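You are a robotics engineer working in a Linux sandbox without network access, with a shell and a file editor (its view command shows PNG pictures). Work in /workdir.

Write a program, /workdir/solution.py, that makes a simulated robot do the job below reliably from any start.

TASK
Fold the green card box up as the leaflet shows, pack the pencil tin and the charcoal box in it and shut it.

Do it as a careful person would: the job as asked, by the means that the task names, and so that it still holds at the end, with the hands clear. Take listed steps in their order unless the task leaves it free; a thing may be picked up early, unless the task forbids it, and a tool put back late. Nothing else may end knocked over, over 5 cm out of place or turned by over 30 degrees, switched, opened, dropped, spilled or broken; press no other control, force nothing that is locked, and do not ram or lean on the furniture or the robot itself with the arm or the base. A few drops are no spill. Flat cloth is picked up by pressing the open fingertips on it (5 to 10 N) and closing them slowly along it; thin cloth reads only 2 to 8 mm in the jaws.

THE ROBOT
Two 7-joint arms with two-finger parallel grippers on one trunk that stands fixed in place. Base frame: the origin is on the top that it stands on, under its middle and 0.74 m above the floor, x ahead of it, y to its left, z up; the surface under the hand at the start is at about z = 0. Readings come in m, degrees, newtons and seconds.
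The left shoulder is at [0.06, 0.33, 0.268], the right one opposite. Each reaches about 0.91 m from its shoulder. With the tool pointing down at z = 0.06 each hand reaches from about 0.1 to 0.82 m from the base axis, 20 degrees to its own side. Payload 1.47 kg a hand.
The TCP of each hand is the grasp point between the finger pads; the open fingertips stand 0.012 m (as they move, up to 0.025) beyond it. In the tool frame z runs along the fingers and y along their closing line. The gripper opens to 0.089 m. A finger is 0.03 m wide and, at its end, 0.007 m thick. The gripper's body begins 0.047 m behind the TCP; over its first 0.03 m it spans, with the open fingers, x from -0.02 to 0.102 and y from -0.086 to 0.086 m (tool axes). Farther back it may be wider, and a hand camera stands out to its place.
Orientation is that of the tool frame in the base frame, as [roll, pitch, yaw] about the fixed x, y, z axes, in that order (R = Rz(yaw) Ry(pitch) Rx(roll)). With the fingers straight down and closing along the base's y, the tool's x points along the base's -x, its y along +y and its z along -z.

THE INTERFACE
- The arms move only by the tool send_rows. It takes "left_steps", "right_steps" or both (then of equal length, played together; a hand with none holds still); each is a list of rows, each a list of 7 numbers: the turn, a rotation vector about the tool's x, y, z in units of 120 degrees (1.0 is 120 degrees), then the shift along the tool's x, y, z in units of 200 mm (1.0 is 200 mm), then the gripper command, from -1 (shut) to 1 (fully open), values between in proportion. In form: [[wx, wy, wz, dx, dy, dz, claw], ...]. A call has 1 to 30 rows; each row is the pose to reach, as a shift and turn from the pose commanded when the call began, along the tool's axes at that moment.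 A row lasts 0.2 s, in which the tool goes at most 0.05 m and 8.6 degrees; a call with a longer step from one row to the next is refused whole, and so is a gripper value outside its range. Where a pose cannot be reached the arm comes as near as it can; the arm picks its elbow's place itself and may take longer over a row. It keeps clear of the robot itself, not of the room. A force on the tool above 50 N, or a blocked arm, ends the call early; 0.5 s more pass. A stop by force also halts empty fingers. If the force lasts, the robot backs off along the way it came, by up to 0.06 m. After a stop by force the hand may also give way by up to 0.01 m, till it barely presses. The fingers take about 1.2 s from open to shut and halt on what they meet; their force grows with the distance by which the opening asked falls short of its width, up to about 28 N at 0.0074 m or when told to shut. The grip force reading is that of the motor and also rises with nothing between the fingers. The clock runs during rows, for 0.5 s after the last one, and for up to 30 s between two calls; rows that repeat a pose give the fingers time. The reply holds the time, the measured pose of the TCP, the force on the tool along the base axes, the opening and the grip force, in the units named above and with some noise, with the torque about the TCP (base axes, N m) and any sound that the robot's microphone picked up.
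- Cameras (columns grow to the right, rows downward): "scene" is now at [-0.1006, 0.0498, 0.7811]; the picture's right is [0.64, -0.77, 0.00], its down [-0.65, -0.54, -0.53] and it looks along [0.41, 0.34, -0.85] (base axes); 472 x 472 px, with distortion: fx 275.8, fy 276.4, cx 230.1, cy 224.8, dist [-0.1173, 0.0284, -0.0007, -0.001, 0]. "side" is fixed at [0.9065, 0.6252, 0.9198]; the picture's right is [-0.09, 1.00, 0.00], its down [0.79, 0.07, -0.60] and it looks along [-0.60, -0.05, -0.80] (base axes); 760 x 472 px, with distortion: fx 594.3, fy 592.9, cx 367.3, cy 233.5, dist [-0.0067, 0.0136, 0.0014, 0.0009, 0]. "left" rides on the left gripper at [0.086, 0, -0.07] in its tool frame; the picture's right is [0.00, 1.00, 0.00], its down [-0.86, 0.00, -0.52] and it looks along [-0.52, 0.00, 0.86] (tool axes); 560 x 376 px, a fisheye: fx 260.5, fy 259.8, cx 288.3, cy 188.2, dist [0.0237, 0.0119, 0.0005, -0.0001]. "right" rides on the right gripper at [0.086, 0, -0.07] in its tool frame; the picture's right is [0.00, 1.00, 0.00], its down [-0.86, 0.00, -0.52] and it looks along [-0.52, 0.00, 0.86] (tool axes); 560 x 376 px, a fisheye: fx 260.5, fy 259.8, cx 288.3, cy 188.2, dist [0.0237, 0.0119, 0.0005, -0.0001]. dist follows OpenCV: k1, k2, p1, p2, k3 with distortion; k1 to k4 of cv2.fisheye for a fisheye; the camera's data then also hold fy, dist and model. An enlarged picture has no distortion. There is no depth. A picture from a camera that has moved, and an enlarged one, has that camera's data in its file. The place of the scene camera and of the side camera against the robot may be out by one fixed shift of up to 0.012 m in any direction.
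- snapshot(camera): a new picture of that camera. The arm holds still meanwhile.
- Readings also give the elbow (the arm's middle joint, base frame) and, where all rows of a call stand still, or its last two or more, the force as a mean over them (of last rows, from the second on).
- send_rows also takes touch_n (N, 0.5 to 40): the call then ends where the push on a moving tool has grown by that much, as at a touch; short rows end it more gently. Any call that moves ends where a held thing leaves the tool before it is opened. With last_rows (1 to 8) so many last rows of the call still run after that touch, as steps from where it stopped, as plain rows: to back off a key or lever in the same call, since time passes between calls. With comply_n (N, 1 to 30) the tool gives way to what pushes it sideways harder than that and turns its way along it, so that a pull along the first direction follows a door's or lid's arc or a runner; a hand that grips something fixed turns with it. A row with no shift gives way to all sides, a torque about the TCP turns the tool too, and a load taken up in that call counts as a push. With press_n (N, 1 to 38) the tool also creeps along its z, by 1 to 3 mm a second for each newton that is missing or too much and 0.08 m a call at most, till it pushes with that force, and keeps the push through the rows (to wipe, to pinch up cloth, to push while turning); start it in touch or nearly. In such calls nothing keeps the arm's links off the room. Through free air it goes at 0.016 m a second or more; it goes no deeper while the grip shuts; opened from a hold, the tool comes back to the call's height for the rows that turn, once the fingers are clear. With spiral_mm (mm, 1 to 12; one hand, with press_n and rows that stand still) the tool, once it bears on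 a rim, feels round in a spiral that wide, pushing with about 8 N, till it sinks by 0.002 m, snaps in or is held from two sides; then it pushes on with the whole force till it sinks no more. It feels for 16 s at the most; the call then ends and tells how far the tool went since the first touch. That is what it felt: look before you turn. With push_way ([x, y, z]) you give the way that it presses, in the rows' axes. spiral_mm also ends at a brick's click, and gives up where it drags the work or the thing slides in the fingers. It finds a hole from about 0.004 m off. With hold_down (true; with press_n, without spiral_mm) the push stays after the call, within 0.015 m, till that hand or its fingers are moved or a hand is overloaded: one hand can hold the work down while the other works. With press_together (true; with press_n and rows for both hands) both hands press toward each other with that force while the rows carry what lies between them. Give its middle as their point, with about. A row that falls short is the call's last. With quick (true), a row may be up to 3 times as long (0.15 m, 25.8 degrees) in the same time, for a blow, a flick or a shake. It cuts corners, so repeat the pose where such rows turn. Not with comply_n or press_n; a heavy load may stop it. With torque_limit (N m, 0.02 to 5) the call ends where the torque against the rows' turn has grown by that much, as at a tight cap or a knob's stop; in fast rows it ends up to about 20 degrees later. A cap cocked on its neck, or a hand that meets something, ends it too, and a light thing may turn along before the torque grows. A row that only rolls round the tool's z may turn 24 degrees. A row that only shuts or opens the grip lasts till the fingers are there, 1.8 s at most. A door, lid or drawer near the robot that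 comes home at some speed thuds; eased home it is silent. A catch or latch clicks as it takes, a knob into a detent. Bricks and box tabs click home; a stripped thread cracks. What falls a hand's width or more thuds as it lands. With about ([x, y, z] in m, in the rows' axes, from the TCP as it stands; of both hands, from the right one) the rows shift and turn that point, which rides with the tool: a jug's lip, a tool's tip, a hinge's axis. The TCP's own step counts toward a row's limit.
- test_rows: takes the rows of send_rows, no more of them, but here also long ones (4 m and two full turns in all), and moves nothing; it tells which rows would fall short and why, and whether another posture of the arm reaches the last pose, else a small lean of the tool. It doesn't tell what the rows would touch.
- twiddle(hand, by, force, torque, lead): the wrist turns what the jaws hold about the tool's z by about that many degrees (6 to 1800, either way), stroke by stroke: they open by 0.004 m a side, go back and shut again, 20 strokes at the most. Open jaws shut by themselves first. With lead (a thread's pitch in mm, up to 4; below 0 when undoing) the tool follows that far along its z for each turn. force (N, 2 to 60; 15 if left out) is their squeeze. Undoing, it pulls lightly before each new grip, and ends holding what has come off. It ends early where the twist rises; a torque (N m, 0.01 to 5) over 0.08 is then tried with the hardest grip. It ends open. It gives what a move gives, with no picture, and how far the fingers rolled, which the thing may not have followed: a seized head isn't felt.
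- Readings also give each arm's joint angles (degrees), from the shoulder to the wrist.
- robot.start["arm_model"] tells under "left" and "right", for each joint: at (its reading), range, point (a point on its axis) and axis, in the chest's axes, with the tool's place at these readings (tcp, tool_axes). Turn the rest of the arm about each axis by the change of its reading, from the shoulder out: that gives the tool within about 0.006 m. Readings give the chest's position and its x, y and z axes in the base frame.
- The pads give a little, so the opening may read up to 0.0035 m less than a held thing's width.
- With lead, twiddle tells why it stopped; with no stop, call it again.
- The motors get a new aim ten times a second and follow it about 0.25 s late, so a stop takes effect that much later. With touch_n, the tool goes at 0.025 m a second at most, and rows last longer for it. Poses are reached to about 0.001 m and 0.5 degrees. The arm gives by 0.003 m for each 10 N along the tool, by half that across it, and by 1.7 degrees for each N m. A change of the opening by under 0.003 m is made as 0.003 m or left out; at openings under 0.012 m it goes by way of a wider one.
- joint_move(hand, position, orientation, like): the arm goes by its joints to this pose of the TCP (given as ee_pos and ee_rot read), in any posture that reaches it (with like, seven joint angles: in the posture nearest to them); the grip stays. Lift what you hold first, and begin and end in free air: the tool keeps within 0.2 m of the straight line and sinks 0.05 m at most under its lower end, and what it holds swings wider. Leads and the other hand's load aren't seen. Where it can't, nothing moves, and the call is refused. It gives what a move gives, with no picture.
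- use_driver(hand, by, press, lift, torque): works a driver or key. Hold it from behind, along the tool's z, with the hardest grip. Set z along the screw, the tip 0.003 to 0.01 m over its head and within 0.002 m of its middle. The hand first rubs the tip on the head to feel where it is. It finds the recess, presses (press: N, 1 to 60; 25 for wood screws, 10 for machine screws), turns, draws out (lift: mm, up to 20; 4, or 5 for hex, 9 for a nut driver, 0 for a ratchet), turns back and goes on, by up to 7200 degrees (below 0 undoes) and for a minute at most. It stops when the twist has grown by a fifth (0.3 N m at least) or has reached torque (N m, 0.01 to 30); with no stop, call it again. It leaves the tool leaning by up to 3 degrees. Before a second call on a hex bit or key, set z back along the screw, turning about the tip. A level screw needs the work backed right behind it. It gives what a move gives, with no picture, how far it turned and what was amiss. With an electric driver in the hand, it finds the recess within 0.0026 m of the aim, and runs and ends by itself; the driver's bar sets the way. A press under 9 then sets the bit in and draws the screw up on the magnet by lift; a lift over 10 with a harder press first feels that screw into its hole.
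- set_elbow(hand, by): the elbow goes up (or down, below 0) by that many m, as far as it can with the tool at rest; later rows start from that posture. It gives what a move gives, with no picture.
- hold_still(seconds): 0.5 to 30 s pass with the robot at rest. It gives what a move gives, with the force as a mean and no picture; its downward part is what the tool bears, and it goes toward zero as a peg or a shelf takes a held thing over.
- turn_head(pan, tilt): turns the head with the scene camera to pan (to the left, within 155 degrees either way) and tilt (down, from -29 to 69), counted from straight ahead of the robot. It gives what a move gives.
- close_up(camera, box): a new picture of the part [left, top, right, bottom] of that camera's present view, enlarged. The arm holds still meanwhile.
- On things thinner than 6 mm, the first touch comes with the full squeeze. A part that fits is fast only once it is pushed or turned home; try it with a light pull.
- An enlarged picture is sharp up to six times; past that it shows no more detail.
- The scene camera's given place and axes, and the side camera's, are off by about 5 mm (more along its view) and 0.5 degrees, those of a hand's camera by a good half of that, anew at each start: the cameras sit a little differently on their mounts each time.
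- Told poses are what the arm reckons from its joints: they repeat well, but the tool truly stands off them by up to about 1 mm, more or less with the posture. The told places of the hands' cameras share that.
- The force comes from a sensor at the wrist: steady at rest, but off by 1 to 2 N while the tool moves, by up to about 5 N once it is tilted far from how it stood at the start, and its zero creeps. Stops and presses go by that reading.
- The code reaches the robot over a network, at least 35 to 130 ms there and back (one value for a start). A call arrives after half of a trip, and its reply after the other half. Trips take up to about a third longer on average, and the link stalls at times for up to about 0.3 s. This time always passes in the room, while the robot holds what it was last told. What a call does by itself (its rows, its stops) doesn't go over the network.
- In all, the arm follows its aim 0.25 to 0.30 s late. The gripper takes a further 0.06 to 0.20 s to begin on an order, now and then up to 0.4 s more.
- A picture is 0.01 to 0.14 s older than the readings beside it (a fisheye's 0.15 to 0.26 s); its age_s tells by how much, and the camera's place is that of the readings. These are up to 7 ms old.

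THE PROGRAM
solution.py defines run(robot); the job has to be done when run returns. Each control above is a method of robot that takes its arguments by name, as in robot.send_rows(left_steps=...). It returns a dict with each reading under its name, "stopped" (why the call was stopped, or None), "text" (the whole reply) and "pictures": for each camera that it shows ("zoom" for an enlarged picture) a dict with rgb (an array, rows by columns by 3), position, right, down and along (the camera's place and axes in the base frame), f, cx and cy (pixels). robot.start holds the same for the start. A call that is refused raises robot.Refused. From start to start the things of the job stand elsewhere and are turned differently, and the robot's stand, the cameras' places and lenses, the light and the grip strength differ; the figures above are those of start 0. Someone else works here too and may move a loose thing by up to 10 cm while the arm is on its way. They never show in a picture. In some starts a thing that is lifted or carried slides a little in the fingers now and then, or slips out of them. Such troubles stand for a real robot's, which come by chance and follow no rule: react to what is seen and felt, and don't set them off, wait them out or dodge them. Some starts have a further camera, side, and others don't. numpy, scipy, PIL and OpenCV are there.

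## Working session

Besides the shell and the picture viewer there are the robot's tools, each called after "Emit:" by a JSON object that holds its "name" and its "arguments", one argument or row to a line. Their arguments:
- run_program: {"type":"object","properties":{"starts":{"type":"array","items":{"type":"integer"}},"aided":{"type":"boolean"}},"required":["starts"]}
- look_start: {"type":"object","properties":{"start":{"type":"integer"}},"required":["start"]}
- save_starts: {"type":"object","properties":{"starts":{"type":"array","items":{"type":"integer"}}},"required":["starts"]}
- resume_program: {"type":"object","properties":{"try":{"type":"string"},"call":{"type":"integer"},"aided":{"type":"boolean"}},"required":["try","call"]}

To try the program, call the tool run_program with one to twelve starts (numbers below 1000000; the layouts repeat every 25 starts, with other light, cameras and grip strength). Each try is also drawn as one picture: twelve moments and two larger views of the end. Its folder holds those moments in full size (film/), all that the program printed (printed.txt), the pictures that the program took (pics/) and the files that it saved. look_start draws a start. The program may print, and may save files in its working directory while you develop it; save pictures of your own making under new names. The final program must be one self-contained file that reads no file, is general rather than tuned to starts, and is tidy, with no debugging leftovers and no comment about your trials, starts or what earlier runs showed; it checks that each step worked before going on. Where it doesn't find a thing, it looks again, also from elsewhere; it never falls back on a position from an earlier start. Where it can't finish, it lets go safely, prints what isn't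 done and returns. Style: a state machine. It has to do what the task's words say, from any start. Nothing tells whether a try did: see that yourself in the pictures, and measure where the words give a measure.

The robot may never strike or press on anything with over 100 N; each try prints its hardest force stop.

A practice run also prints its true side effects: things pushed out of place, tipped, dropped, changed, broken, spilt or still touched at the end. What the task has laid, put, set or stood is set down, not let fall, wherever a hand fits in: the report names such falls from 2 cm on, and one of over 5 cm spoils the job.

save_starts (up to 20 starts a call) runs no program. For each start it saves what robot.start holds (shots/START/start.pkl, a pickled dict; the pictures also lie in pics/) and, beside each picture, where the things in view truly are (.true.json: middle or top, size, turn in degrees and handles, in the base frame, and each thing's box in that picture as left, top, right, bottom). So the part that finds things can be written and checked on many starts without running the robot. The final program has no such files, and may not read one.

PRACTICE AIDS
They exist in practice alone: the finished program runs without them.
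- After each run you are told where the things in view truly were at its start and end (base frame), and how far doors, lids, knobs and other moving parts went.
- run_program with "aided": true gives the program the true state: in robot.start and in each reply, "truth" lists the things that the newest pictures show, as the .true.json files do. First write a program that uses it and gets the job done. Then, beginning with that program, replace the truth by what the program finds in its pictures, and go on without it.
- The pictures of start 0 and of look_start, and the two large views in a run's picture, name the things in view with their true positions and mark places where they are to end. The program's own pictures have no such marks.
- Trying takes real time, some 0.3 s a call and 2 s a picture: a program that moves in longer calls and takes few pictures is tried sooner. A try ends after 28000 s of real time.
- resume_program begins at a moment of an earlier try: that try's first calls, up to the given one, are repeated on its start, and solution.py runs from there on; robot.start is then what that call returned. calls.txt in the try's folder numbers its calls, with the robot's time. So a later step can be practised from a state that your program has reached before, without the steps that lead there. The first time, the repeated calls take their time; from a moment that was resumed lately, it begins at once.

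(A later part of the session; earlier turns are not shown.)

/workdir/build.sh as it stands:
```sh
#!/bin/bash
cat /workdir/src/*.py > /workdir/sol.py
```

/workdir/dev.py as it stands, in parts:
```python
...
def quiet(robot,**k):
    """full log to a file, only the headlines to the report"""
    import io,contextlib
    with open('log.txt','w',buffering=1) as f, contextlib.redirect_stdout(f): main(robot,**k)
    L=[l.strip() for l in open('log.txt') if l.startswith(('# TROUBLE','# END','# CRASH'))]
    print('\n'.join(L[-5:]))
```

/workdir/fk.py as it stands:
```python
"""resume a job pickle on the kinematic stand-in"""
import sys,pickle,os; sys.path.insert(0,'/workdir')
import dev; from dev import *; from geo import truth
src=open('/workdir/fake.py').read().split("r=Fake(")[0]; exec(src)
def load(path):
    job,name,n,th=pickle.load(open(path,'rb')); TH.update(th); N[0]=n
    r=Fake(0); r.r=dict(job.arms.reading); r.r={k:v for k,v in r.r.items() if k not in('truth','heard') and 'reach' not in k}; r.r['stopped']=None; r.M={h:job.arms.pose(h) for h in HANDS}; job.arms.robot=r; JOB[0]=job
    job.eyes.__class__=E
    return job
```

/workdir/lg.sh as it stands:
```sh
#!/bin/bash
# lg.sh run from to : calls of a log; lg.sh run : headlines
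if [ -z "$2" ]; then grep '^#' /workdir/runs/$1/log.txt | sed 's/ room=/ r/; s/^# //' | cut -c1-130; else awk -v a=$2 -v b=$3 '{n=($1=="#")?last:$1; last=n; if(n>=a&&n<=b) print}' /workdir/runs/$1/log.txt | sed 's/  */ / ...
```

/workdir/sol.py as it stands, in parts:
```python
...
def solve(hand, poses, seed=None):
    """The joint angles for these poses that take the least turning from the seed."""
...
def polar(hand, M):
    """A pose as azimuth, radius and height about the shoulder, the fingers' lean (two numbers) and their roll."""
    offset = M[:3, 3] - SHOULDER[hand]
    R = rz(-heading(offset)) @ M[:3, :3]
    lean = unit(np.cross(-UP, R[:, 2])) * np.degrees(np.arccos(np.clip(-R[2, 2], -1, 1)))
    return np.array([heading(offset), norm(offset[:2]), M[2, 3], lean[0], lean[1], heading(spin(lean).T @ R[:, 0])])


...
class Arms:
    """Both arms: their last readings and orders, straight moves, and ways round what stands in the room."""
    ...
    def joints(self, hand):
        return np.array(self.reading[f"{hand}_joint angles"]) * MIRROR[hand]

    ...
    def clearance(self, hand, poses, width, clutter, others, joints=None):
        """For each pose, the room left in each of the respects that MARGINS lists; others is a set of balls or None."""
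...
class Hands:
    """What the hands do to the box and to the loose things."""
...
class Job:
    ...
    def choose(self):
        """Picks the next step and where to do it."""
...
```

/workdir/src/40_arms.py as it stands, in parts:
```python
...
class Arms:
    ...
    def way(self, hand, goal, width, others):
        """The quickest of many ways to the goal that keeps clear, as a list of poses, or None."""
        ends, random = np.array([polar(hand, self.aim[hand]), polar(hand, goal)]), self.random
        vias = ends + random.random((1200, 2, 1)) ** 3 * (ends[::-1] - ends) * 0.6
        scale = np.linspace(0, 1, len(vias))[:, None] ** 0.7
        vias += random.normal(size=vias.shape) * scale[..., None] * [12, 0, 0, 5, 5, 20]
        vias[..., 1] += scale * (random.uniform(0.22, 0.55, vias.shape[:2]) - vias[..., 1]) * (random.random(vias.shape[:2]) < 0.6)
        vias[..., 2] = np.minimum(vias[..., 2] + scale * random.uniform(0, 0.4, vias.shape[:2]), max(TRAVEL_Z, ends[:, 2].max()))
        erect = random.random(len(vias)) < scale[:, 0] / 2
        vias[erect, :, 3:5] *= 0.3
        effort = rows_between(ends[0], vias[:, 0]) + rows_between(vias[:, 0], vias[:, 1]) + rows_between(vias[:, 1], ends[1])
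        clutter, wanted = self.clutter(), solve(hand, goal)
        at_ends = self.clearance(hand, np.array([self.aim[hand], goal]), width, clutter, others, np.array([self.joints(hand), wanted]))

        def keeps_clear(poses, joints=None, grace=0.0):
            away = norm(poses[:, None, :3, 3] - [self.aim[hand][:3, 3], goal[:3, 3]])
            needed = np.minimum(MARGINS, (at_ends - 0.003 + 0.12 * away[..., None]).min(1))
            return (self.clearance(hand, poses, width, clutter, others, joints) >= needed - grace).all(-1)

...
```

```bash
cd /workdir; export OMP_NUM_THREADS=1 OPENBLAS_NUM_THREADS=1; sed -n '/^# 310/,$p' /tmp/f0.txt | cut -c1-140 | head -12; timeout 500 python fake.py 0 > /tmp/f0.txt 2>&1; cat > /tmp/d1.py <<'EOF'
import sys; sys.path.insert(0,'/workdir')
from fk import *
job=load('/tmp/fk/job_310.pkl'); a=job.arms
way=Arms.way
def spy(self,hand,goal,width,others):
    r=way(self,hand,goal,width,others)
    if r is None:
        print('NOWAY',hand,polar(hand,self.aim[hand]),polar(hand,goal),self.joints(hand),solve(hand,goal))
        print(self.clearance(hand,np.array([self.aim[hand],goal]),width,self.clutter(),others))
    return r
Arms.way=spy
try:
    s=job.choose(); s()
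except Failed as f: print(f)
EOF
python /tmp/d1.py | tail -12 | cut -c1-250
```

```text
# 310 t=485 crease  [back wall] v0 by right room=24 at (319,511,161.2)
  311 t=487 send travel<approach:847 l tip=[ -0.  -78.2  90. ] F=[0. 0. 0.] w=35.0 
  312 t=487 snap approach<take_wall:1396 
  313 t=488 send approach<take_wall:1401 l tip=[ -0.  -78.2  90. ] F=[0. 0. 0.] w=35.0 
  314 t=491 send take_wall<back_wall:1650 l tip=[ -0.  -78.2  30. ] F=[0. 0. 0.] w=35.0 
  315 t=492 send take_wall<back_wall:1653 l tip=[ -0.  -78.2  29.8] F=[0. 0. 0.] w=3.0 
# TROUBLE at 315 in crease: the right arm finds no clear way
  316 t=494 send let_go<recover:1956 l tip=[ -0.  -78.2  95.4] F=[0. 0. 0.] w=0.0 
  317 t=494 send let_go<recover:1956 r tip=[-142.5  291.   175. ] F=[0. 0. 0.] w=30.0 O=[0 0 0] 
  318 t=494 snap recover:1944 
# 318 t=494 crease  [back wall] v0 by right room=19 at (319,511,161.2)
  319 t=497 send travel<approach:847 l tip=[ -0.  -78.2  90. ] F=[0. 0. 0.] w=35.0 
  314 t=491 send take_wall<back_wall:1650 l tip=[  0.  -78.2  30. ] F=[0. 0. 0.] w=35.0 
  315 t=492 send take_wall<back_wall:1653 l tip=[  0.  -78.2  29.8] F=[0. 0. 0.] w=3.0 
NOWAY right [60.     0.6    0.2   -0.    -0.    74.286] [ 73.427   0.502   0.116  15.249 -47.618 -72.243] [ 63.636  26.626  -4.634  86.007   2.247  67.454 -75.656] [ 44.961  17.585  12.03  149.6   -40.613 -37.366  97.554]
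[[0.087 0.16  0.055 0.177 0.144 0.109]
 [0.045 0.088 0.056 0.084 0.079 0.102]]
NOWAY right [60.     0.6    0.2   -0.    -0.    74.286] [ 73.427   0.502   0.116  15.249 -47.618 -72.243] [ 63.636  26.626  -4.634  86.007   2.247  67.454 -75.656] [ 44.961  17.585  12.03  149.6   -40.613 -37.366  97.554]
[[0.087 0.16  0.055 0.177 0.144 0.109]
 [0.045 0.088 0.056 0.084 0.079 0.102]]
NOWAY right [60.     0.6    0.2   -0.    -0.    74.286] [ 73.427   0.502   0.116  15.249 -47.618 -72.243] [ 63.636  26.626  -4.634  86.007   2.247  67.454 -75.656] [ 44.961  17.585  12.03  149.6   -40.613 -37.366  97.554]
[[0.087 0.16  0.055 0.177 0.144 0.109]
 [0.045 0.088 0.056 0.084 0.079 0.102]]
the right arm finds no clear way
```

```bash
cd /workdir; export OMP_NUM_THREADS=1 OPENBLAS_NUM_THREADS=1; python - <<'EOF'
A='/workdir/src/40_arms.py'
s=open(A).read()
old='''        erect = random.random(len(vias)) < scale[:, 0] / 2
        vias[erect, :, 3:5] *= 0.3
'''
new='''        erect, in_plane, rolled = random.random((3, len(vias))) < scale[:, 0] ** 0.5 / 2
        vias[erect, :, 3:5] *= 0.3
        vias[in_plane, :, 3], vias[in_plane, :, 4] = 0, ends[:, 4]
        vias[rolled, :, 5] = ends[np.argmax(abs(ends[:, 4])), 5]
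'''
assert old in s
open(A,'w').write(s.replace(old,new))
EOF
./build.sh; time python /tmp/d1.py | tail -12 | cut -c1-150
```

```text
  319 t=499 snap approach<back_wall:1398 
  320 t=499 send approach<back_wall:1403 r tip=[  0. 360. 100.] F=[0. 0. 0.] w=0.0 O=[0 0 0] 
  321 t=501 send back_wall<crease:1600 l tip=[  0.  -84.5  32.3] F=[0. 0. 0.] w=0.0 
  322 t=505 send back_wall<crease:1601 r tip=[  0. 360.  15.] F=[0. 0. 0.] w=0.0 O=[0 0 0] 
  323 t=506 send back_wall<crease:1603 r tip=[ -0. 268.  15.] F=[0. 0. 0.] w=0.0 O=[0 0 0] 
  324 t=508 send back_wall<crease:1604 l tip=[  0.  -78.2  30. ] F=[0. 0. 0.] w=0.0 
  325 t=515 send back_wall<crease:1607 r tip=[ -0.  142.5  52.5] F=[0. 0. 0.] w=0.0 el=64 O=[0 0 0] 
  326 t=517 send back_wall<crease:1607 r tip=[-0. 85. 40.] F=[0. 0. 0.] w=0.0 el=60 O=[0 0 0] 
  327 t=517 hold back_wall<crease:1608 r tip=[-0. 85. 40.] F=[0. 0. 0.] w=0.0 el=60 O=[0 0 0] 
  328 t=520 send back_wall<crease:1609 r tip=[ -0. 260. 120.] F=[0. 0. 0.] w=0.0 el=41 O=[0 0 0] 
  329 t=522 send leave_wall<back_wall:1662 l tip=[  0.  -78.2  30. ] F=[0. 0. 0.] w=35.0 
  330 t=523 send leave_wall<back_wall:1663 l tip=[  0.  -78.2  95.4] F=[0. 0. 0.] w=35.0 
real	0m2.446s
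user	0m1.969s
sys	0m0.479s
```

```bash
cd /workdir; cat > solution.py <<'EOF'
import sys; sys.path.insert(0,'/workdir'); import dev
def run(robot): dev.quiet(robot,tries=4)
EOF
```

```text
(no output)
```

Emit:
{"name": "run_program", "arguments": {
  "starts": [0,2,7,10],
  "aided": true
}}

```text
start 0: the program ran to its end; ended at 1014 s after 527 calls; force stops 0; side effects: none; picture: runs/070_start0/film.png
truly, at the start (base frame, m): green card box middle [0.382, 0.464, 0.002], turned 139.0 degrees; pencil tin middle [0.565, 0.709, 0.009], turned -103.0 degrees; green card box inside top [0.381, 0.463, 0.003], turned 139.0 degrees; charcoal box middle [0.085, 0.18, 0.009], turned 90.0 degrees; green card box leaflet middle [0.55, 0.288, 0.133], turned -133.0 degrees; green card box right side middle [0.299, 0.537, 0.002], turned to 0.0 degrees (shut 90.0, open 0.0); green card box front wall middle [0.453, 0.544, 0.002], turned to -0.0 degrees (shut 90.0, open 0.0); green card box back wall middle [0.312, 0.384, 0.002], turned to -0.0 degrees (shut 90.0, open 0.0); green card box right front ear middle [0.37, 0.618, 0.002], turned to -0.0 degrees (shut 90.0, open 0.0); green card box wall top middle [0.471, 0.565, 0.002], turned to -0.0 degrees (shut 90.0, open 0.0); green card box right back ear middle [0.229, 0.458, 0.002], turned to 0.0 degrees (shut 90.0, open 0.0); green card box left side middle [0.466, 0.391, 0.002], turned to 0.0 degrees (shut 90.0, open 0.0); green card box inner wall middle [0.489, 0.585, 0.002], turned to 0.0 degrees (shut 90.0, open 0.0); green card box left front ear middle [0.537, 0.471, 0.002], turned to -0.0 degrees (shut 90.0, open 0.0); green card box left back ear middle [0.396, 0.311, 0.002],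 turned to 0.0 degrees (shut 90.0, open 0.0); green card box left lid wing middle [0.319, 0.239, 0.002], turned to 0.0 degrees (shut 90.0, open 0.0)
truly, at the end (base frame, m): green card box middle [0.359, 0.501, 0.002], turned 156.0 degrees; pencil tin middle [0.368, 0.521, 0.012], turned -24.0 degrees; green card box inside top [0.358, 0.499, 0.003], turned 156.0 degrees; charcoal box middle [0.34, 0.462, 0.012], turned -25.0 degrees; green card box wall top middle [0.391, 0.572, 0.051], turned to 84.5 degrees (shut 90.0, open 0.0); green card box lid middle [0.356, 0.495, 0.047], turned to 94.3 degrees (shut 90.0, open 0.0); green card box front wall middle [0.392, 0.575, 0.026], turned to 89.4 degrees (shut 90.0, open 0.0); green card box inner wall middle [0.389, 0.569, 0.027], turned to 94.6 degrees (shut 90.0, open 0.0); green card box lid flap middle [0.388, 0.565, 0.024], turned to 85.5 degrees (shut 90.0, open 0.0); green card box left front ear middle [0.443, 0.548, 0.026], turned to 89.6 degrees (shut 90.0, open 0.0); green card box right front ear middle [0.339, 0.596, 0.026], turned to 89.6 degrees (shut 90.0, open 0.0); green card box back wall middle [0.325, 0.425, 0.026], turned to 88.1 degrees (shut 90.0, open 0.0); green card box left back ear middle [0.38, 0.405, 0.026], turned to 89.5 degrees (shut 90.0, open 0.0); green card box right back ear middle [0.273, 0.454, 0.026], turned to 90.5 degrees (shut 90.0, open 0.0); green card box left lid wing middle [0.431, 0.463, 0.028], turned to 91.9 degrees (shut 90.0, open 0.0); green card box right lid wing middle [0.282, 0.53, 0.028], turned to 90.3 degrees (shut 90.0, open 0.0)
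truly, parts that move: green card box right side turns from 90 (shut) to 0 (open) degrees: 0 at the start, 0 to 147.6 on the way, 89 at the end; green card box front wall turns from 90 (shut) to 0 (open) degrees: -0 at the start, -0.1 to 90.6 on the way, 89.4 at the end; green card box back wall turns from 90 (shut) to 0 (open) degrees: -0 at the start, -1.9 to 90.6 on the way, 88.1 at the end; green card box right front ear turns from 90 (shut) to 0 (open) degrees: -0 at the start, -31.3 to 158.3 on the way, 89.6 at the end; green card box wall top turns from 90 (shut) to 0 (open) degrees: -0 at the start, -0 to 97.5 on the way, 84.5 at the end; green card box right back ear turns from 90 (shut) to 0 (open) degrees: 0 at the start, -31.3 to 156.4 on the way, 90.5 at the end; green card box left side turns from 90 (shut) to 0 (open) degrees: 0 at the start, 0 to 150.7 on the way, 89.6 at the end; green card box inner wall turns from 90 (shut) to 0 (open) degrees: 0 at the start, 0 to 109.4 on the way, 94.6 at the end
# TROUBLE at 464 in pack: the charcoal box has been moved
# END missing [] t=1014 calls=527 wall=1105 cpu=85

start 2: the program ran to its end; ended at 1019 s after 524 calls; force stops 0; side effects: none; picture: runs/070_start2/film.png
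truly, at the start (base frame, m): green card box middle [0.345, 0.404, 0.002], turned 107.0 degrees; pencil tin middle [0.608, 0.625, 0.009], turned -2.0 degrees; green card box inside top [0.343, 0.404, 0.003], turned 107.0 degrees; charcoal box middle [0.135, 0.136, 0.009], turned -134.0 degrees; green card box front wall middle [0.446, 0.436, 0.002], turned to -0.0 degrees (shut 90.0, open 0.0); green card box wall top middle [0.473, 0.445, 0.002], turned to -0.0 degrees (shut 90.0, open 0.0); green card box inner wall middle [0.499, 0.453, 0.002], turned to -0.0 degrees (shut 90.0, open 0.0); green card box right front ear middle [0.414, 0.543, 0.002], turned to -0.0 degrees (shut 90.0, open 0.0); green card box right side middle [0.312, 0.51, 0.002], turned to 0.0 degrees (shut 90.0, open 0.0); green card box left front ear middle [0.481, 0.331, 0.002], turned to -0.0 degrees (shut 90.0, open 0.0); green card box leaflet middle [0.568, 0.146, 0.133], turned -118.0 degrees; green card box left side middle [0.378, 0.298, 0.002], turned to 0.0 degrees (shut 90.0, open 0.0); green card box back wall middle [0.244, 0.373, 0.002], turned to -0.0 degrees (shut 90.0, open 0.0); green card box right back ear middle [0.211, 0.479, 0.002], turned to 0.0 degrees (shut 90.0, open 0.0); green card box left back ear middle [0.277, 0.267, 0.002], turned to 0.0 degrees (shut 90.0, open 0.0); green card box lid middle [0.147, 0.342, 0.002], turned to 0.0 degrees (shut 90.0, open 0.0)
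truly, at the end (base frame, m): green card box middle [0.424, 0.485, 0.002], turned 168.0 degrees; pencil tin middle [0.436, 0.507, 0.012], turned 168.0 degrees; green card box inside top [0.424, 0.483, 0.003], turned 168.0 degrees; charcoal box middle [0.413, 0.445, 0.012], turned 168.0 degrees; green card box wall top middle [0.441, 0.562, 0.051], turned to 83.3 degrees (shut 90.0, open 0.0); green card box lid middle [0.423, 0.478, 0.047], turned to 94.8 degrees (shut 90.0, open 0.0); green card box front wall middle [0.442, 0.565, 0.026], turned to 89.5 degrees (shut 90.0, open 0.0); green card box inner wall middle [0.44, 0.558, 0.027], turned to 95.8 degrees (shut 90.0, open 0.0); green card box lid flap middle [0.439, 0.553, 0.024], turned to 85.0 degrees (shut 90.0, open 0.0); green card box right front ear middle [0.385, 0.574, 0.026], turned to 89.6 degrees (shut 90.0, open 0.0); green card box left front ear middle [0.497, 0.549, 0.026], turned to 89.6 degrees (shut 90.0, open 0.0); green card box back wall middle [0.407, 0.404, 0.026], turned to 87.7 degrees (shut 90.0, open 0.0); green card box right back ear middle [0.35, 0.421, 0.026], turned to 90.3 degrees (shut 90.0, open 0.0); green card box left back ear middle [0.465, 0.396, 0.026], turned to 89.8 degrees (shut 90.0, open 0.0); green card box right lid wing middle [0.344, 0.498, 0.028], turned to 91.6 degrees (shut 90.0, open 0.0); green card box left lid wing middle [0.503, 0.463, 0.028], turned to 92.9 degrees (shut 90.0, open 0.0)
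truly, parts that move: green card box front wall turns from 90 (shut) to 0 (open) degrees: -0 at the start, -0.1 to 90.6 on the way, 89.5 at the end; green card box wall top turns from 90 (shut) to 0 (open) degrees: -0 at the start, -0 to 97.8 on the way, 83.3 at the end; green card box inner wall turns from 90 (shut) to 0 (open) degrees: -0 at the start, -0 to 109.5 on the way, 95.8 at the end; green card box right front ear turns from 90 (shut) to 0 (open) degrees: -0 at the start, -48 to 154.8 on the way, 89.6 at the end; green card box right side turns from 90 (shut) to 0 (open) degrees: 0 at the start, 0 to 151.7 on the way, 89.8 at the end; green card box left front ear turns from 90 (shut) to 0 (open) degrees: -0 at the start, -24.7 to 155.7 on the way, 89.6 at the end; green card box left side turns from 90 (shut) to 0 (open) degrees: 0 at the start, 0 to 145 on the way, 89 at the end; green card box back wall turns from 90 (shut) to 0 (open) degrees: -0 at the start, -1.9 to 90.6 on the way, 87.7 at the end
# TROUBLE at 392 in pack: the pencil tin is not to be seen
# TROUBLE at 408 in pack: something has been moved
# END missing [] t=1019 calls=524 wall=1098 cpu=101

start 7: the program ran to its end; ended at 984 s after 488 calls; force stops 0; side effects: none; picture: runs/070_start7/film.png
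truly, at the start (base frame, m): green card box middle [0.32, 0.384, 0.002], turned 133.0 degrees; pencil tin middle [0.557, 0.573, 0.009], turned -114.0 degrees; green card box inside top [0.319, 0.383, 0.003], turned 133.0 degrees; charcoal box middle [0.012, 0.135, 0.009], turned 160.0 degrees; green card box leaflet middle [0.562, 0.217, 0.133], turned -140.0 degrees; green card box right front ear middle [0.322, 0.539, 0.002], turned to -0.0 degrees (shut 90.0, open 0.0); green card box wall top middle [0.418, 0.476, 0.002], turned to -0.0 degrees (shut 90.0, open 0.0); green card box front wall middle [0.397, 0.457, 0.002], turned to -0.0 degrees (shut 90.0, open 0.0); green card box inner wall middle [0.438, 0.495, 0.002], turned to 0.0 degrees (shut 90.0, open 0.0); green card box right side middle [0.244, 0.465, 0.002], turned to 0.0 degrees (shut 90.0, open 0.0); green card box left front ear middle [0.474, 0.377, 0.002], turned to -0.0 degrees (shut 90.0, open 0.0); green card box left side middle [0.396, 0.303, 0.002], turned to 0.0 degrees (shut 90.0, open 0.0); green card box left back ear middle [0.319, 0.231, 0.002], turned to 0.0 degrees (shut 90.0, open 0.0); green card box right back ear middle [0.167, 0.393, 0.002], turned to 0.0 degrees (shut 90.0, open 0.0); green card box back wall middle [0.242, 0.311, 0.002], turned to -0.0 degrees (shut 90.0, open 0.0); green card box left lid wing middle [0.236, 0.167, 0.002], turned to 0.0 degrees (shut 90.0, open 0.0)
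truly, at the end (base frame, m): green card box middle [0.471, 0.451, 0.002], turned 141.0 degrees; pencil tin middle [0.489, 0.466, 0.012], turned -39.0 degrees; green card box inside top [0.47, 0.449, 0.003], turned 141.0 degrees; charcoal box middle [0.447, 0.418, 0.012], turned 141.0 degrees; green card box wall top middle [0.521, 0.512, 0.051], turned to 84.2 degrees (shut 90.0, open 0.0); green card box lid middle [0.467, 0.445, 0.047], turned to 94.4 degrees (shut 90.0, open 0.0); green card box front wall middle [0.523, 0.514, 0.026], turned to 89.4 degrees (shut 90.0, open 0.0); green card box inner wall middle [0.518, 0.509, 0.027], turned to 94.9 degrees (shut 90.0, open 0.0); green card box lid flap middle [0.516, 0.505, 0.024], turned to 85.4 degrees (shut 90.0, open 0.0); green card box left front ear middle [0.565, 0.476, 0.026], turned to 89.6 degrees (shut 90.0, open 0.0); green card box right front ear middle [0.476, 0.548, 0.026], turned to 89.6 degrees (shut 90.0, open 0.0); green card box back wall middle [0.42, 0.386, 0.026], turned to 88.0 degrees (shut 90.0, open 0.0); green card box left back ear middle [0.468, 0.352, 0.026], turned to 89.5 degrees (shut 90.0, open 0.0); green card box right back ear middle [0.377, 0.427, 0.026], turned to 90.4 degrees (shut 90.0, open 0.0); green card box left lid wing middle [0.532, 0.396, 0.028], turned to 91.8 degrees (shut 90.0, open 0.0); green card box right lid wing middle [0.405, 0.499, 0.028], turned to 91.0 degrees (shut 90.0, open 0.0)
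truly, parts that move: green card box right front ear turns from 90 (shut) to 0 (open) degrees: -0 at the start, -47.3 to 155.6 on the way, 89.6 at the end; green card box wall top turns from 90 (shut) to 0 (open) degrees: -0 at the start, -0 to 97.6 on the way, 84.2 at the end; green card box front wall turns from 90 (shut) to 0 (open) degrees: -0 at the start, -0.1 to 90.5 on the way, 89.4 at the end; green card box inner wall turns from 90 (shut) to 0 (open) degrees: 0 at the start, 0 to 109.3 on the way, 94.9 at the end; green card box right side turns from 90 (shut) to 0 (open) degrees: 0 at the start, 0 to 151.5 on the way, 89.9 at the end; green card box left front ear turns from 90 (shut) to 0 (open) degrees: -0 at the start, -40.2 to 157 on the way, 89.6 at the end; green card box left side turns from 90 (shut) to 0 (open) degrees: 0 at the start, 0 to 149.7 on the way, 89.6 at the end; green card box left back ear turns from 90 (shut) to 0 (open) degrees: 0 at the start, -40.1 to 155.4 on the way, 89.5 at the end
# TROUBLE at 20 in clear: the pencil tin has been moved
# TROUBLE at 30 in clear: the pencil tin has been moved
# END missing [] t=984 calls=488 wall=1100 cpu=111

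start 10: the program ran to its end; ended at 1088 s after 525 calls; force stops 1, the hardest at 51 N; side effects: kit box lid is still touched; picture: runs/070_start10/film.png
truly, at the start (base frame, m): green card box middle [0.368, 0.472, 0.002], turned 168.0 degrees; pencil tin middle [0.614, 0.692, 0.009], turned -17.0 degrees; green card box inside top [0.368, 0.47, 0.003], turned 168.0 degrees; charcoal box middle [0.121, 0.204, 0.009], turned -1.0 degrees; green card box lid flap middle [0.303, 0.175, 0.002], turned to 0.0 degrees (shut 90.0, open 0.0); green card box left lid wing middle [0.422, 0.244, 0.002], turned to 0.0 degrees (shut 90.0, open 0.0); green card box front wall middle [0.391, 0.575, 0.002], turned to -0.0 degrees (shut 90.0, open 0.0); green card box wall top middle [0.397, 0.603, 0.002], turned to -0.0 degrees (shut 90.0, open 0.0); green card box right front ear middle [0.282, 0.6, 0.002], turned to -0.0 degrees (shut 90.0, open 0.0); green card box right side middle [0.259, 0.495, 0.002], turned to 0.0 degrees (shut 90.0, open 0.0); green card box inner wall middle [0.402, 0.629, 0.002], turned to 0.0 degrees (shut 90.0, open 0.0); green card box left front ear middle [0.499, 0.553, 0.002], turned to -0.0 degrees (shut 90.0, open 0.0); green card box left side middle [0.477, 0.448, 0.002], turned to 0.0 degrees (shut 90.0, open 0.0); green card box lid middle [0.324, 0.269, 0.002], turned to 0.0 degrees (shut 90.0, open 0.0); green card box back wall middle [0.345, 0.368, 0.002], turned to -0.0 degrees (shut 90.0, open 0.0); green card box leaflet middle [0.694, 0.276, 0.133], turned -121.0 degrees
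truly, at the end (base frame, m): green card box middle [0.397, 0.526, 0.002], turned -170.0 degrees; pencil tin middle [0.399, 0.551, 0.012], turned -170.0 degrees; green card box inside top [0.397, 0.524, 0.003], turned -170.0 degrees; charcoal box middle [0.398, 0.497, 0.012], turned -164.0 degrees; green card box lid middle [0.421, 0.392, 0.096], turned to 60.5 degrees (shut 90.0, open 0.0); green card box left lid wing middle [0.499, 0.425, 0.102], turned to 88.1 degrees (shut 90.0, open 0.0); green card box lid flap middle [0.42, 0.399, 0.184], turned to 60.7 degrees (shut 90.0, open 0.0); green card box right lid wing middle [0.335, 0.395, 0.102], turned to 84.1 degrees (shut 90.0, open 0.0); green card box left back ear middle [0.469, 0.459, 0.027], turned to 89.9 degrees (shut 90.0, open 0.0); green card box back wall middle [0.415, 0.423, 0.011], turned to 22.6 degrees (shut 90.0, open 0.0); green card box wall top middle [0.383, 0.603, 0.051], turned to 82.8 degrees (shut 90.0, open 0.0); green card box right back ear middle [0.352, 0.439, 0.027], turned to 90.7 degrees (shut 90.0, open 0.0); green card box inner wall middle [0.383, 0.599, 0.027], turned to 96.3 degrees (shut 90.0, open 0.0); green card box left side middle [0.482, 0.541, 0.026], turned to 88.8 degrees (shut 90.0, open 0.0); green card box front wall middle [0.382, 0.606, 0.026], turned to 89.5 degrees (shut 90.0, open 0.0); green card box left front ear middle [0.439, 0.613, 0.027], turned to 89.6 degrees (shut 90.0, open 0.0)
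truly, parts that move: green card box lid flap turns from 90 (shut) to 0 (open) degrees: 0 at the start, 0 to 109.6 on the way, 60.7 at the end; green card box left lid wing turns from 90 (shut) to 0 (open) degrees: 0 at the start, 0 to 155.2 on the way, 88.1 at the end; green card box front wall turns from 90 (shut) to 0 (open) degrees: -0 at the start, -0.1 to 90.6 on the way, 89.5 at the end; green card box wall top turns from 90 (shut) to 0 (open) degrees: -0 at the start, -0 to 98.1 on the way, 82.8 at the end; green card box right front ear turns from 90 (shut) to 0 (open) degrees: -0 at the start, -44.7 to 157.8 on the way, 89.6 at the end; green card box right side turns from 90 (shut) to 0 (open) degrees: 0 at the start, 0 to 150.8 on the way, 88.8 at the end; green card box inner wall turns from 90 (shut) to 0 (open) degrees: 0 at the start, 0 to 109.6 on the way, 96.3 at the end; green card box left front ear turns from 90 (shut) to 0 (open) degrees: -0 at the start, -28.6 to 157 on the way, 89.6 at the end
# TROUBLE at 466 in shift_box: something has been moved
# TROUBLE at 493 in crease: the right arm was stopped: stopped in row 9 (right hand): the arm was blocked; the commanded pose is now the measured one
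# TROUBLE at 509 in recover: the box is not to be seen
# TROUBLE at 523 in recover: the box is not to be seen
# END missing ['lid'] t=1088 calls=525 wall=1241 cpu=156
```

```bash
cd /workdir; ./lg.sh 070_start10 | tail -16; ./lg.sh 070_start10 467 525 170
```

```text
346 t=687 pack  [charcoal box] v0 by left r24 at (476,528,167.5)
368 t=738 pack  [charcoal box] v0 by left r24 at (476,528,167.5)
392 t=788 shift_box  [lid] v0 by right r24 at (476,526,167.0) -> (416,466,167.0)
401 t=807 crease  [lid] v0 by right r24 at (416,464,167.0)
TROUBLE at 424 in crease: something has been moved
428 t=869 shift_box  [lid] v0 by right r24 at (423,489,168.4) -> (403,469,168.4)
439 t=888 crease  [lid] v0 by right r24 at (405,469,168.4)
TROUBLE at 455 in crease: the right arm was stopped: stopped in row 3 (right hand): the force on the tool passed its limit at 51 N
459 t=920 shift_box  [lid] v0 by right r24 at (415,483,167.9) -> (415,463,167.9)
TROUBLE at 466 in shift_box: something has been moved
474 t=959 shift_box  [lid] v0 by right r24 at (413,505,168.2) -> (413,465,168.2)
487 t=988 crease  [lid] v0 by right r24 at (411,467,168.1)
TROUBLE at 493 in crease: the right arm was stopped: stopped in row 9 (right hand): the arm was blocked; the commanded pose is now
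TROUBLE at 509 in recover: the box is not to be seen
TROUBLE at 523 in recover: the box is not to be seen
END missing ['lid'] t=1088 calls=525 wall=1241 cpu=156
 467 t=943 let_go<recover:1958 l tip=[67.7 53.1 164.5] F=[0.4 0.1 0.4] w=60.0 
 468 t=944 let_go<recover:1958 r tip=[-8.8 317.6 175.4] F=[0.5 -0.3 -0.9] w=0.0 
 469 t=944 snap look_at_box<recover:1313 
 470 t=944 snap look_at_box<recover:1313 
 470 trk lr (414,505,168.3) n=217 f=0.59 sd=0.7,0.17 L=89~1.1(47, 15) 2s
 470 trk r (404,453,169.0) n=108 f=0.64 sd=0.6,0.35 L=88~4.1(12, 10) 0s
 471 t=951 travel<view:849 l tip=[-6.8 18.7 153.5] F=[0.6 -0.1 0.3] w=60.0 
 472 t=951 snap view<look_at_box:1258 
 472 trk lrl (414,505,168.3) n=272 f=0.53 sd=0.6,0.13 L=89~0.8(70, 24) 2s
 472 trk l (409,506,168.2) n=104 f=0.72 sd=1.1,0.17 L=91~2.2(6, 14) 0s
 473 t=959 travel<view:849 l tip=[-17.3 -15.2 190.5] F=[0.7 -0.4 -0.3] w=60.0 
 474 t=959 snap view<look_at_box:1258 
 474 trk lrll (413,505,168.2) n=458 f=0.65 sd=0.5,0.11 L=89~0.7(112, 28) 2s
 474 ERR (-1,-6,0.1) F+10 LW+7 FW+5 WT-71 IW+24 L+53 BW+70 RBE-8 LBE-8
# 474 t=959 shift_box [lid] v0 by right room=24 at (413,505,168.2) -> (413,465,168.2)
 475 t=969 travel<approach:849 l tip=[-12.8 -41.4 144.6] F=[0.5 0.2 0.1] w=35.2 
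 476 t=973 travel<approach:849 l tip=[-4. -68.2 104.5] F=[0.1 0.3 0.1] w=35.2 
 477 t=975 travel<approach:849 l tip=[-0.1 -77.5 89.9] F=[0.7 0.1 -0.3] w=35.2 
 478 t=975 snap look_at_box<approach:1313 
 479 t=975 snap look_at_box<approach:1313 
 479 trk lr (415,500,168.0) n=243 f=0.69 sd=0.3,0.12 1s
 479 ERR (-4,-0,-0.2) F+14 LW+10 WT-68 RFE-5 IW+23 LFE-5 L+55 BW-19 LBE-4
 480 t=977 approach<take_wall:1403 l tip=[0.4 -78. 90.1] F=[0.3 0.2 -0.2] w=35.2 
 481 t=980 take_wall<slide:1652 l tip=[0.4 -78.1 29.8] F=[0.6 0.4 -0.2] w=35.2 
 482 t=983 take_wall<slide:1655 l tip=[0.3 -78. 29.3] F=[0.8 0.3 0.5] w=9.7 IW=98
 483 t=984 slide<shift_box:1681 l tip=[0.3 -78. 29.1] F=[0.7 -0.3 1.9] w=9.7 
 484 t=986 leave_wall<slide:1662 l tip=[0.4 -77.9 29.5] F=[0.5 -0.3 -0.1] w=34.4 IW=96
 485 t=988 leave_wall<slide:1663 l tip=[-0. -77.8 95.5] F=[0.3 -0. -0.4] w=34.4 
 486 t=988 snap look_at_box<shift_box:1313 
 487 t=988 snap look_at_box<shift_box:1313 
 487 trk lr (411,467,168.1) n=297 f=0.78 sd=0.3,0.14 1s
 487 ERR (-2,-1,0.6) F+19 LW+7 FW+4 WT-68 RFE-4 IW+23 LFE-4 L+52 BW+73
# 487 t=988 crease [lid] v0 by right room=24 at (411,467,168.1)
 488 t=995 travel<approach:849 l tip=[0.3 -134.2 103.9] F=[0.4 -0.2 -0.4] w=0.0 
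 489 t=995 snap look_at_box<approach:1313 
 490 t=995 snap look_at_box<approach:1313 
 490 trk lr (410,466,168.3) n=287 f=0.72 sd=0.3,0.20 0s
 490 ERR (-1,-1,0.8) F+20 LW+7 FW+4 WT-68 RFE-5 IW+23 LFE-4 L+50 BW+74
 491 t=996 approach<lid:1403 l tip=[0. -133.9 103.8] F=[0.2 -0.1 0.] w=0.0 
 492 t=1000 lid:1630 l tip=[0.3 -123.8 33.8] F=[0.3 0.3 0.1] w=0.0 
 493 t=1004 travel<approach:849 r tip=[-11.9 74.2 157.4] F=[1.3 -0.4 1.4] w=0.0 O=[0 -1 0] F=77 L=98 STOP row 9 (right hand): the arm was blocked; the commanded pose is n
# TROUBLE at 493 in crease: the right arm was stopped: stopped in row 9 (right hand): the arm was blocked; the commanded pose is now the measured one
 494 t=1005 let_go<recover:1958 l tip=[0.1 -124.6 98.1] F=[0.4 0.4 -0.2] w=0.0 F=76
 495 t=1006 let_go<recover:1958 r tip=[-11.9 74.1 157.3] F=[1.1 -0.4 1.6] w=0.0 O=[0 0 0] 
 496 t=1006 snap look_at_box<recover:1313 
 497 t=1006 snap look_at_box<recover:1313 
 497 trk lr (410,472,168.8) n=226 f=0.57 sd=0.5,0.20 L=85~1.8(49, 21) 1s
 497 trk r (413,472,168.2) n=152 f=0.61 sd=0.5,0.28 L=86~2.0(6, 17) 1s
 498 t=1013 travel<view:849 l tip=[-4.8 -29.2 124.5] F=[0.4 0.1 0.1] w=0.0 
 499 t=1013 snap view<look_at_box:1258 
 499 trk lrl (406,472,169.0) n=299 f=0.56 sd=0.5,0.13 L=84~1.6(10, 8) 2s
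 499 trk l (404,462,169.4) n=65 f=0.64 sd=1.0,0.19 L=94~1.5(9, 4) 0s
 500 t=1021 travel<view:849 r tip=[0. 294.8 131.5] F=[0.8 -0.8 -0.8] w=0.0 BW=5 F=62 L=53
 501 t=1025 travel<view:849 r tip=[-35.2 114.5 90.4] F=[0.5 -0.7 -0.1] w=0.0 el=49 BW=25 L=62
 502 t=1026 set_ travel<view:849 !!right hand out of reach, appro row 1
 503 t=1027 hold travel<view:849 r tip=[-34.9 115. 90.1] F=[0.7 -0.4 -0.6] w=0.0 el=49 
 504 t=1028 travel<view:849 r tip=[-34.7 112.3 92.6] F=[1. -0.3 -1.] w=0.0 el=49 BW=26
 505 t=1028 snap view<look_at_box:1258 
 505 trk lrlr (410,471,169.0) n=396 f=0.49 sd=0.3,0.12 L=85~1.9(55, 45) 2s
 505 trk r (410,470,169.5) n=95 f=0.45 sd=0.6,0.31 L=45~1.4(21, 25) 1s
 506 t=1036 travel<view:849 l tip=[41.3 2.5 137.8] F=[0.2 0. -0.1] w=0.0 
 507 t=1036 snap view<look_at_box:1258 
 507 trk lrlrl (414,492,168.8) n=475 f=0.49 sd=0.4,0.11 L=80~1.0(82, 46) 3s
 507 trk l (414,481,168.7) n=57 f=0.77 sd=1.7,0.22 L=86~3.9(11, 0) 0s
 508 t=1044 travel<view:849 r tip=[-77.5 69.3 111.2] F=[0.7 -0.3 -0.8] w=0.0 BW=33 L=68
 509 t=1044 snap view<look_at_box:1258 
 509 trk lrlrlr (414,492,168.8) n=550 f=0.48 sd=0.3,0.11 L=77~0.6(159, 73) 4s
 509 trk r (444,468,177.4) n=35 f=0.33 sd=3.7,0.37 L=87~7.4(14, 1) 1s
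# TROUBLE at 509 in recover: the box is not to be seen
 510 t=1049 let_go<recover:1958 l tip=[41.3 2.6 137.7] F=[0.1 0.2 0.] w=0.0 
 511 t=1050 let_go<recover:1958 r tip=[-77.3 69.2 111.3] F=[0.7 -0.5 -0.8] w=0.0 
 512 t=1050 snap look_at_box<recover:1313 
 513 t=1050 snap look_at_box<recover:1313 
 513 trk lr (416,499,177.1) n=133 f=0.51 sd=0.4,0.19 L=97~0.7(21, 48) 1s
 513 trk r (457,469,178.7) n=33 f=0.31 sd=3.7,0.24 L=87~7.2(13, 4) 1s
 514 t=1056 travel<view:849 l tip=[44.7 -2.4 171.9] F=[0. 0.3 0.4] w=0.0 
 515 t=1056 snap view<look_at_box:1258 
 515 trk lrl (413,464,177.4) n=142 f=0.38 sd=0.3,0.15 L=80~1.4(4, 5) 2s
 515 trk l (488,468,154.9) n=24 f=0.21 sd=1.0,0.54 L=75~1.2(6, 32) 0s
 516 t=1064 travel<view:849 l tip=[20.6 -45.8 116.8] F=[0.6 0.2 0.1] w=0.0 
 517 t=1064 snap view<look_at_box:1258 
 517 trk lrll (416,497,177.6) n=296 f=0.45 sd=0.3,0.12 L=74~1.4(25, 15) 2s
 517 trk l (427,326,102.1) n=89 f=0.47 sd=0.9,0.32 L=87~1.9(2, 20) 1s
 518 t=1072 travel<view:849 l tip=[57.1 50.4 106.4] F=[0.3 -0.4 0.3] w=0.0 el=106 BW=22 F=61 L=61 RW=84
 519 t=1073 set_ travel<view:849 !!left hand out of reach, approa row 1
 520 t=1073 snap view<look_at_box:1258 
 520 trk lrlll (416,497,177.6) n=317 f=0.36 sd=0.3,0.11 L=74~1.5(25, 42) 4s
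 520 trk l (429,393,199.7) n=88 f=0.43 sd=0.5,0.32 L=114~6.7(1, 7) 1s
 521 t=1084 travel<view:849 l tip=[17.5 -55.4 154.1] F=[0.3 0.1 0.1] w=0.0 
 522 t=1085 travel<view:849 l tip=[14.8 -68.9 160.2] F=[0.6 0. 0.] w=0.0 
 523 t=1085 snap view<look_at_box:1258 
 523 trk ll (479,348,161.6) n=38 f=0.15 sd=1.7,1.24 L=80~2.4(2, 47) 1s
 523 trk l (402,296,185.5) n=76 f=0.57 sd=1.6,0.33 L=59~4.2(8, 4) 1s
# TROUBLE at 523 in recover: the box is not to be seen
 524 t=1088 let_go<finish:1958 l tip=[15. -68.9 160.2] F=[0.7 0.1 0.] w=0.0 
 525 t=1088 let_go<finish:1958 r tip=[-77.3 69.2 111.3] F=[0.7 -0.5 -0.7] w=0.0 
# END missing ['lid'] t=1088 calls=525 wall=1241 cpu=156
```

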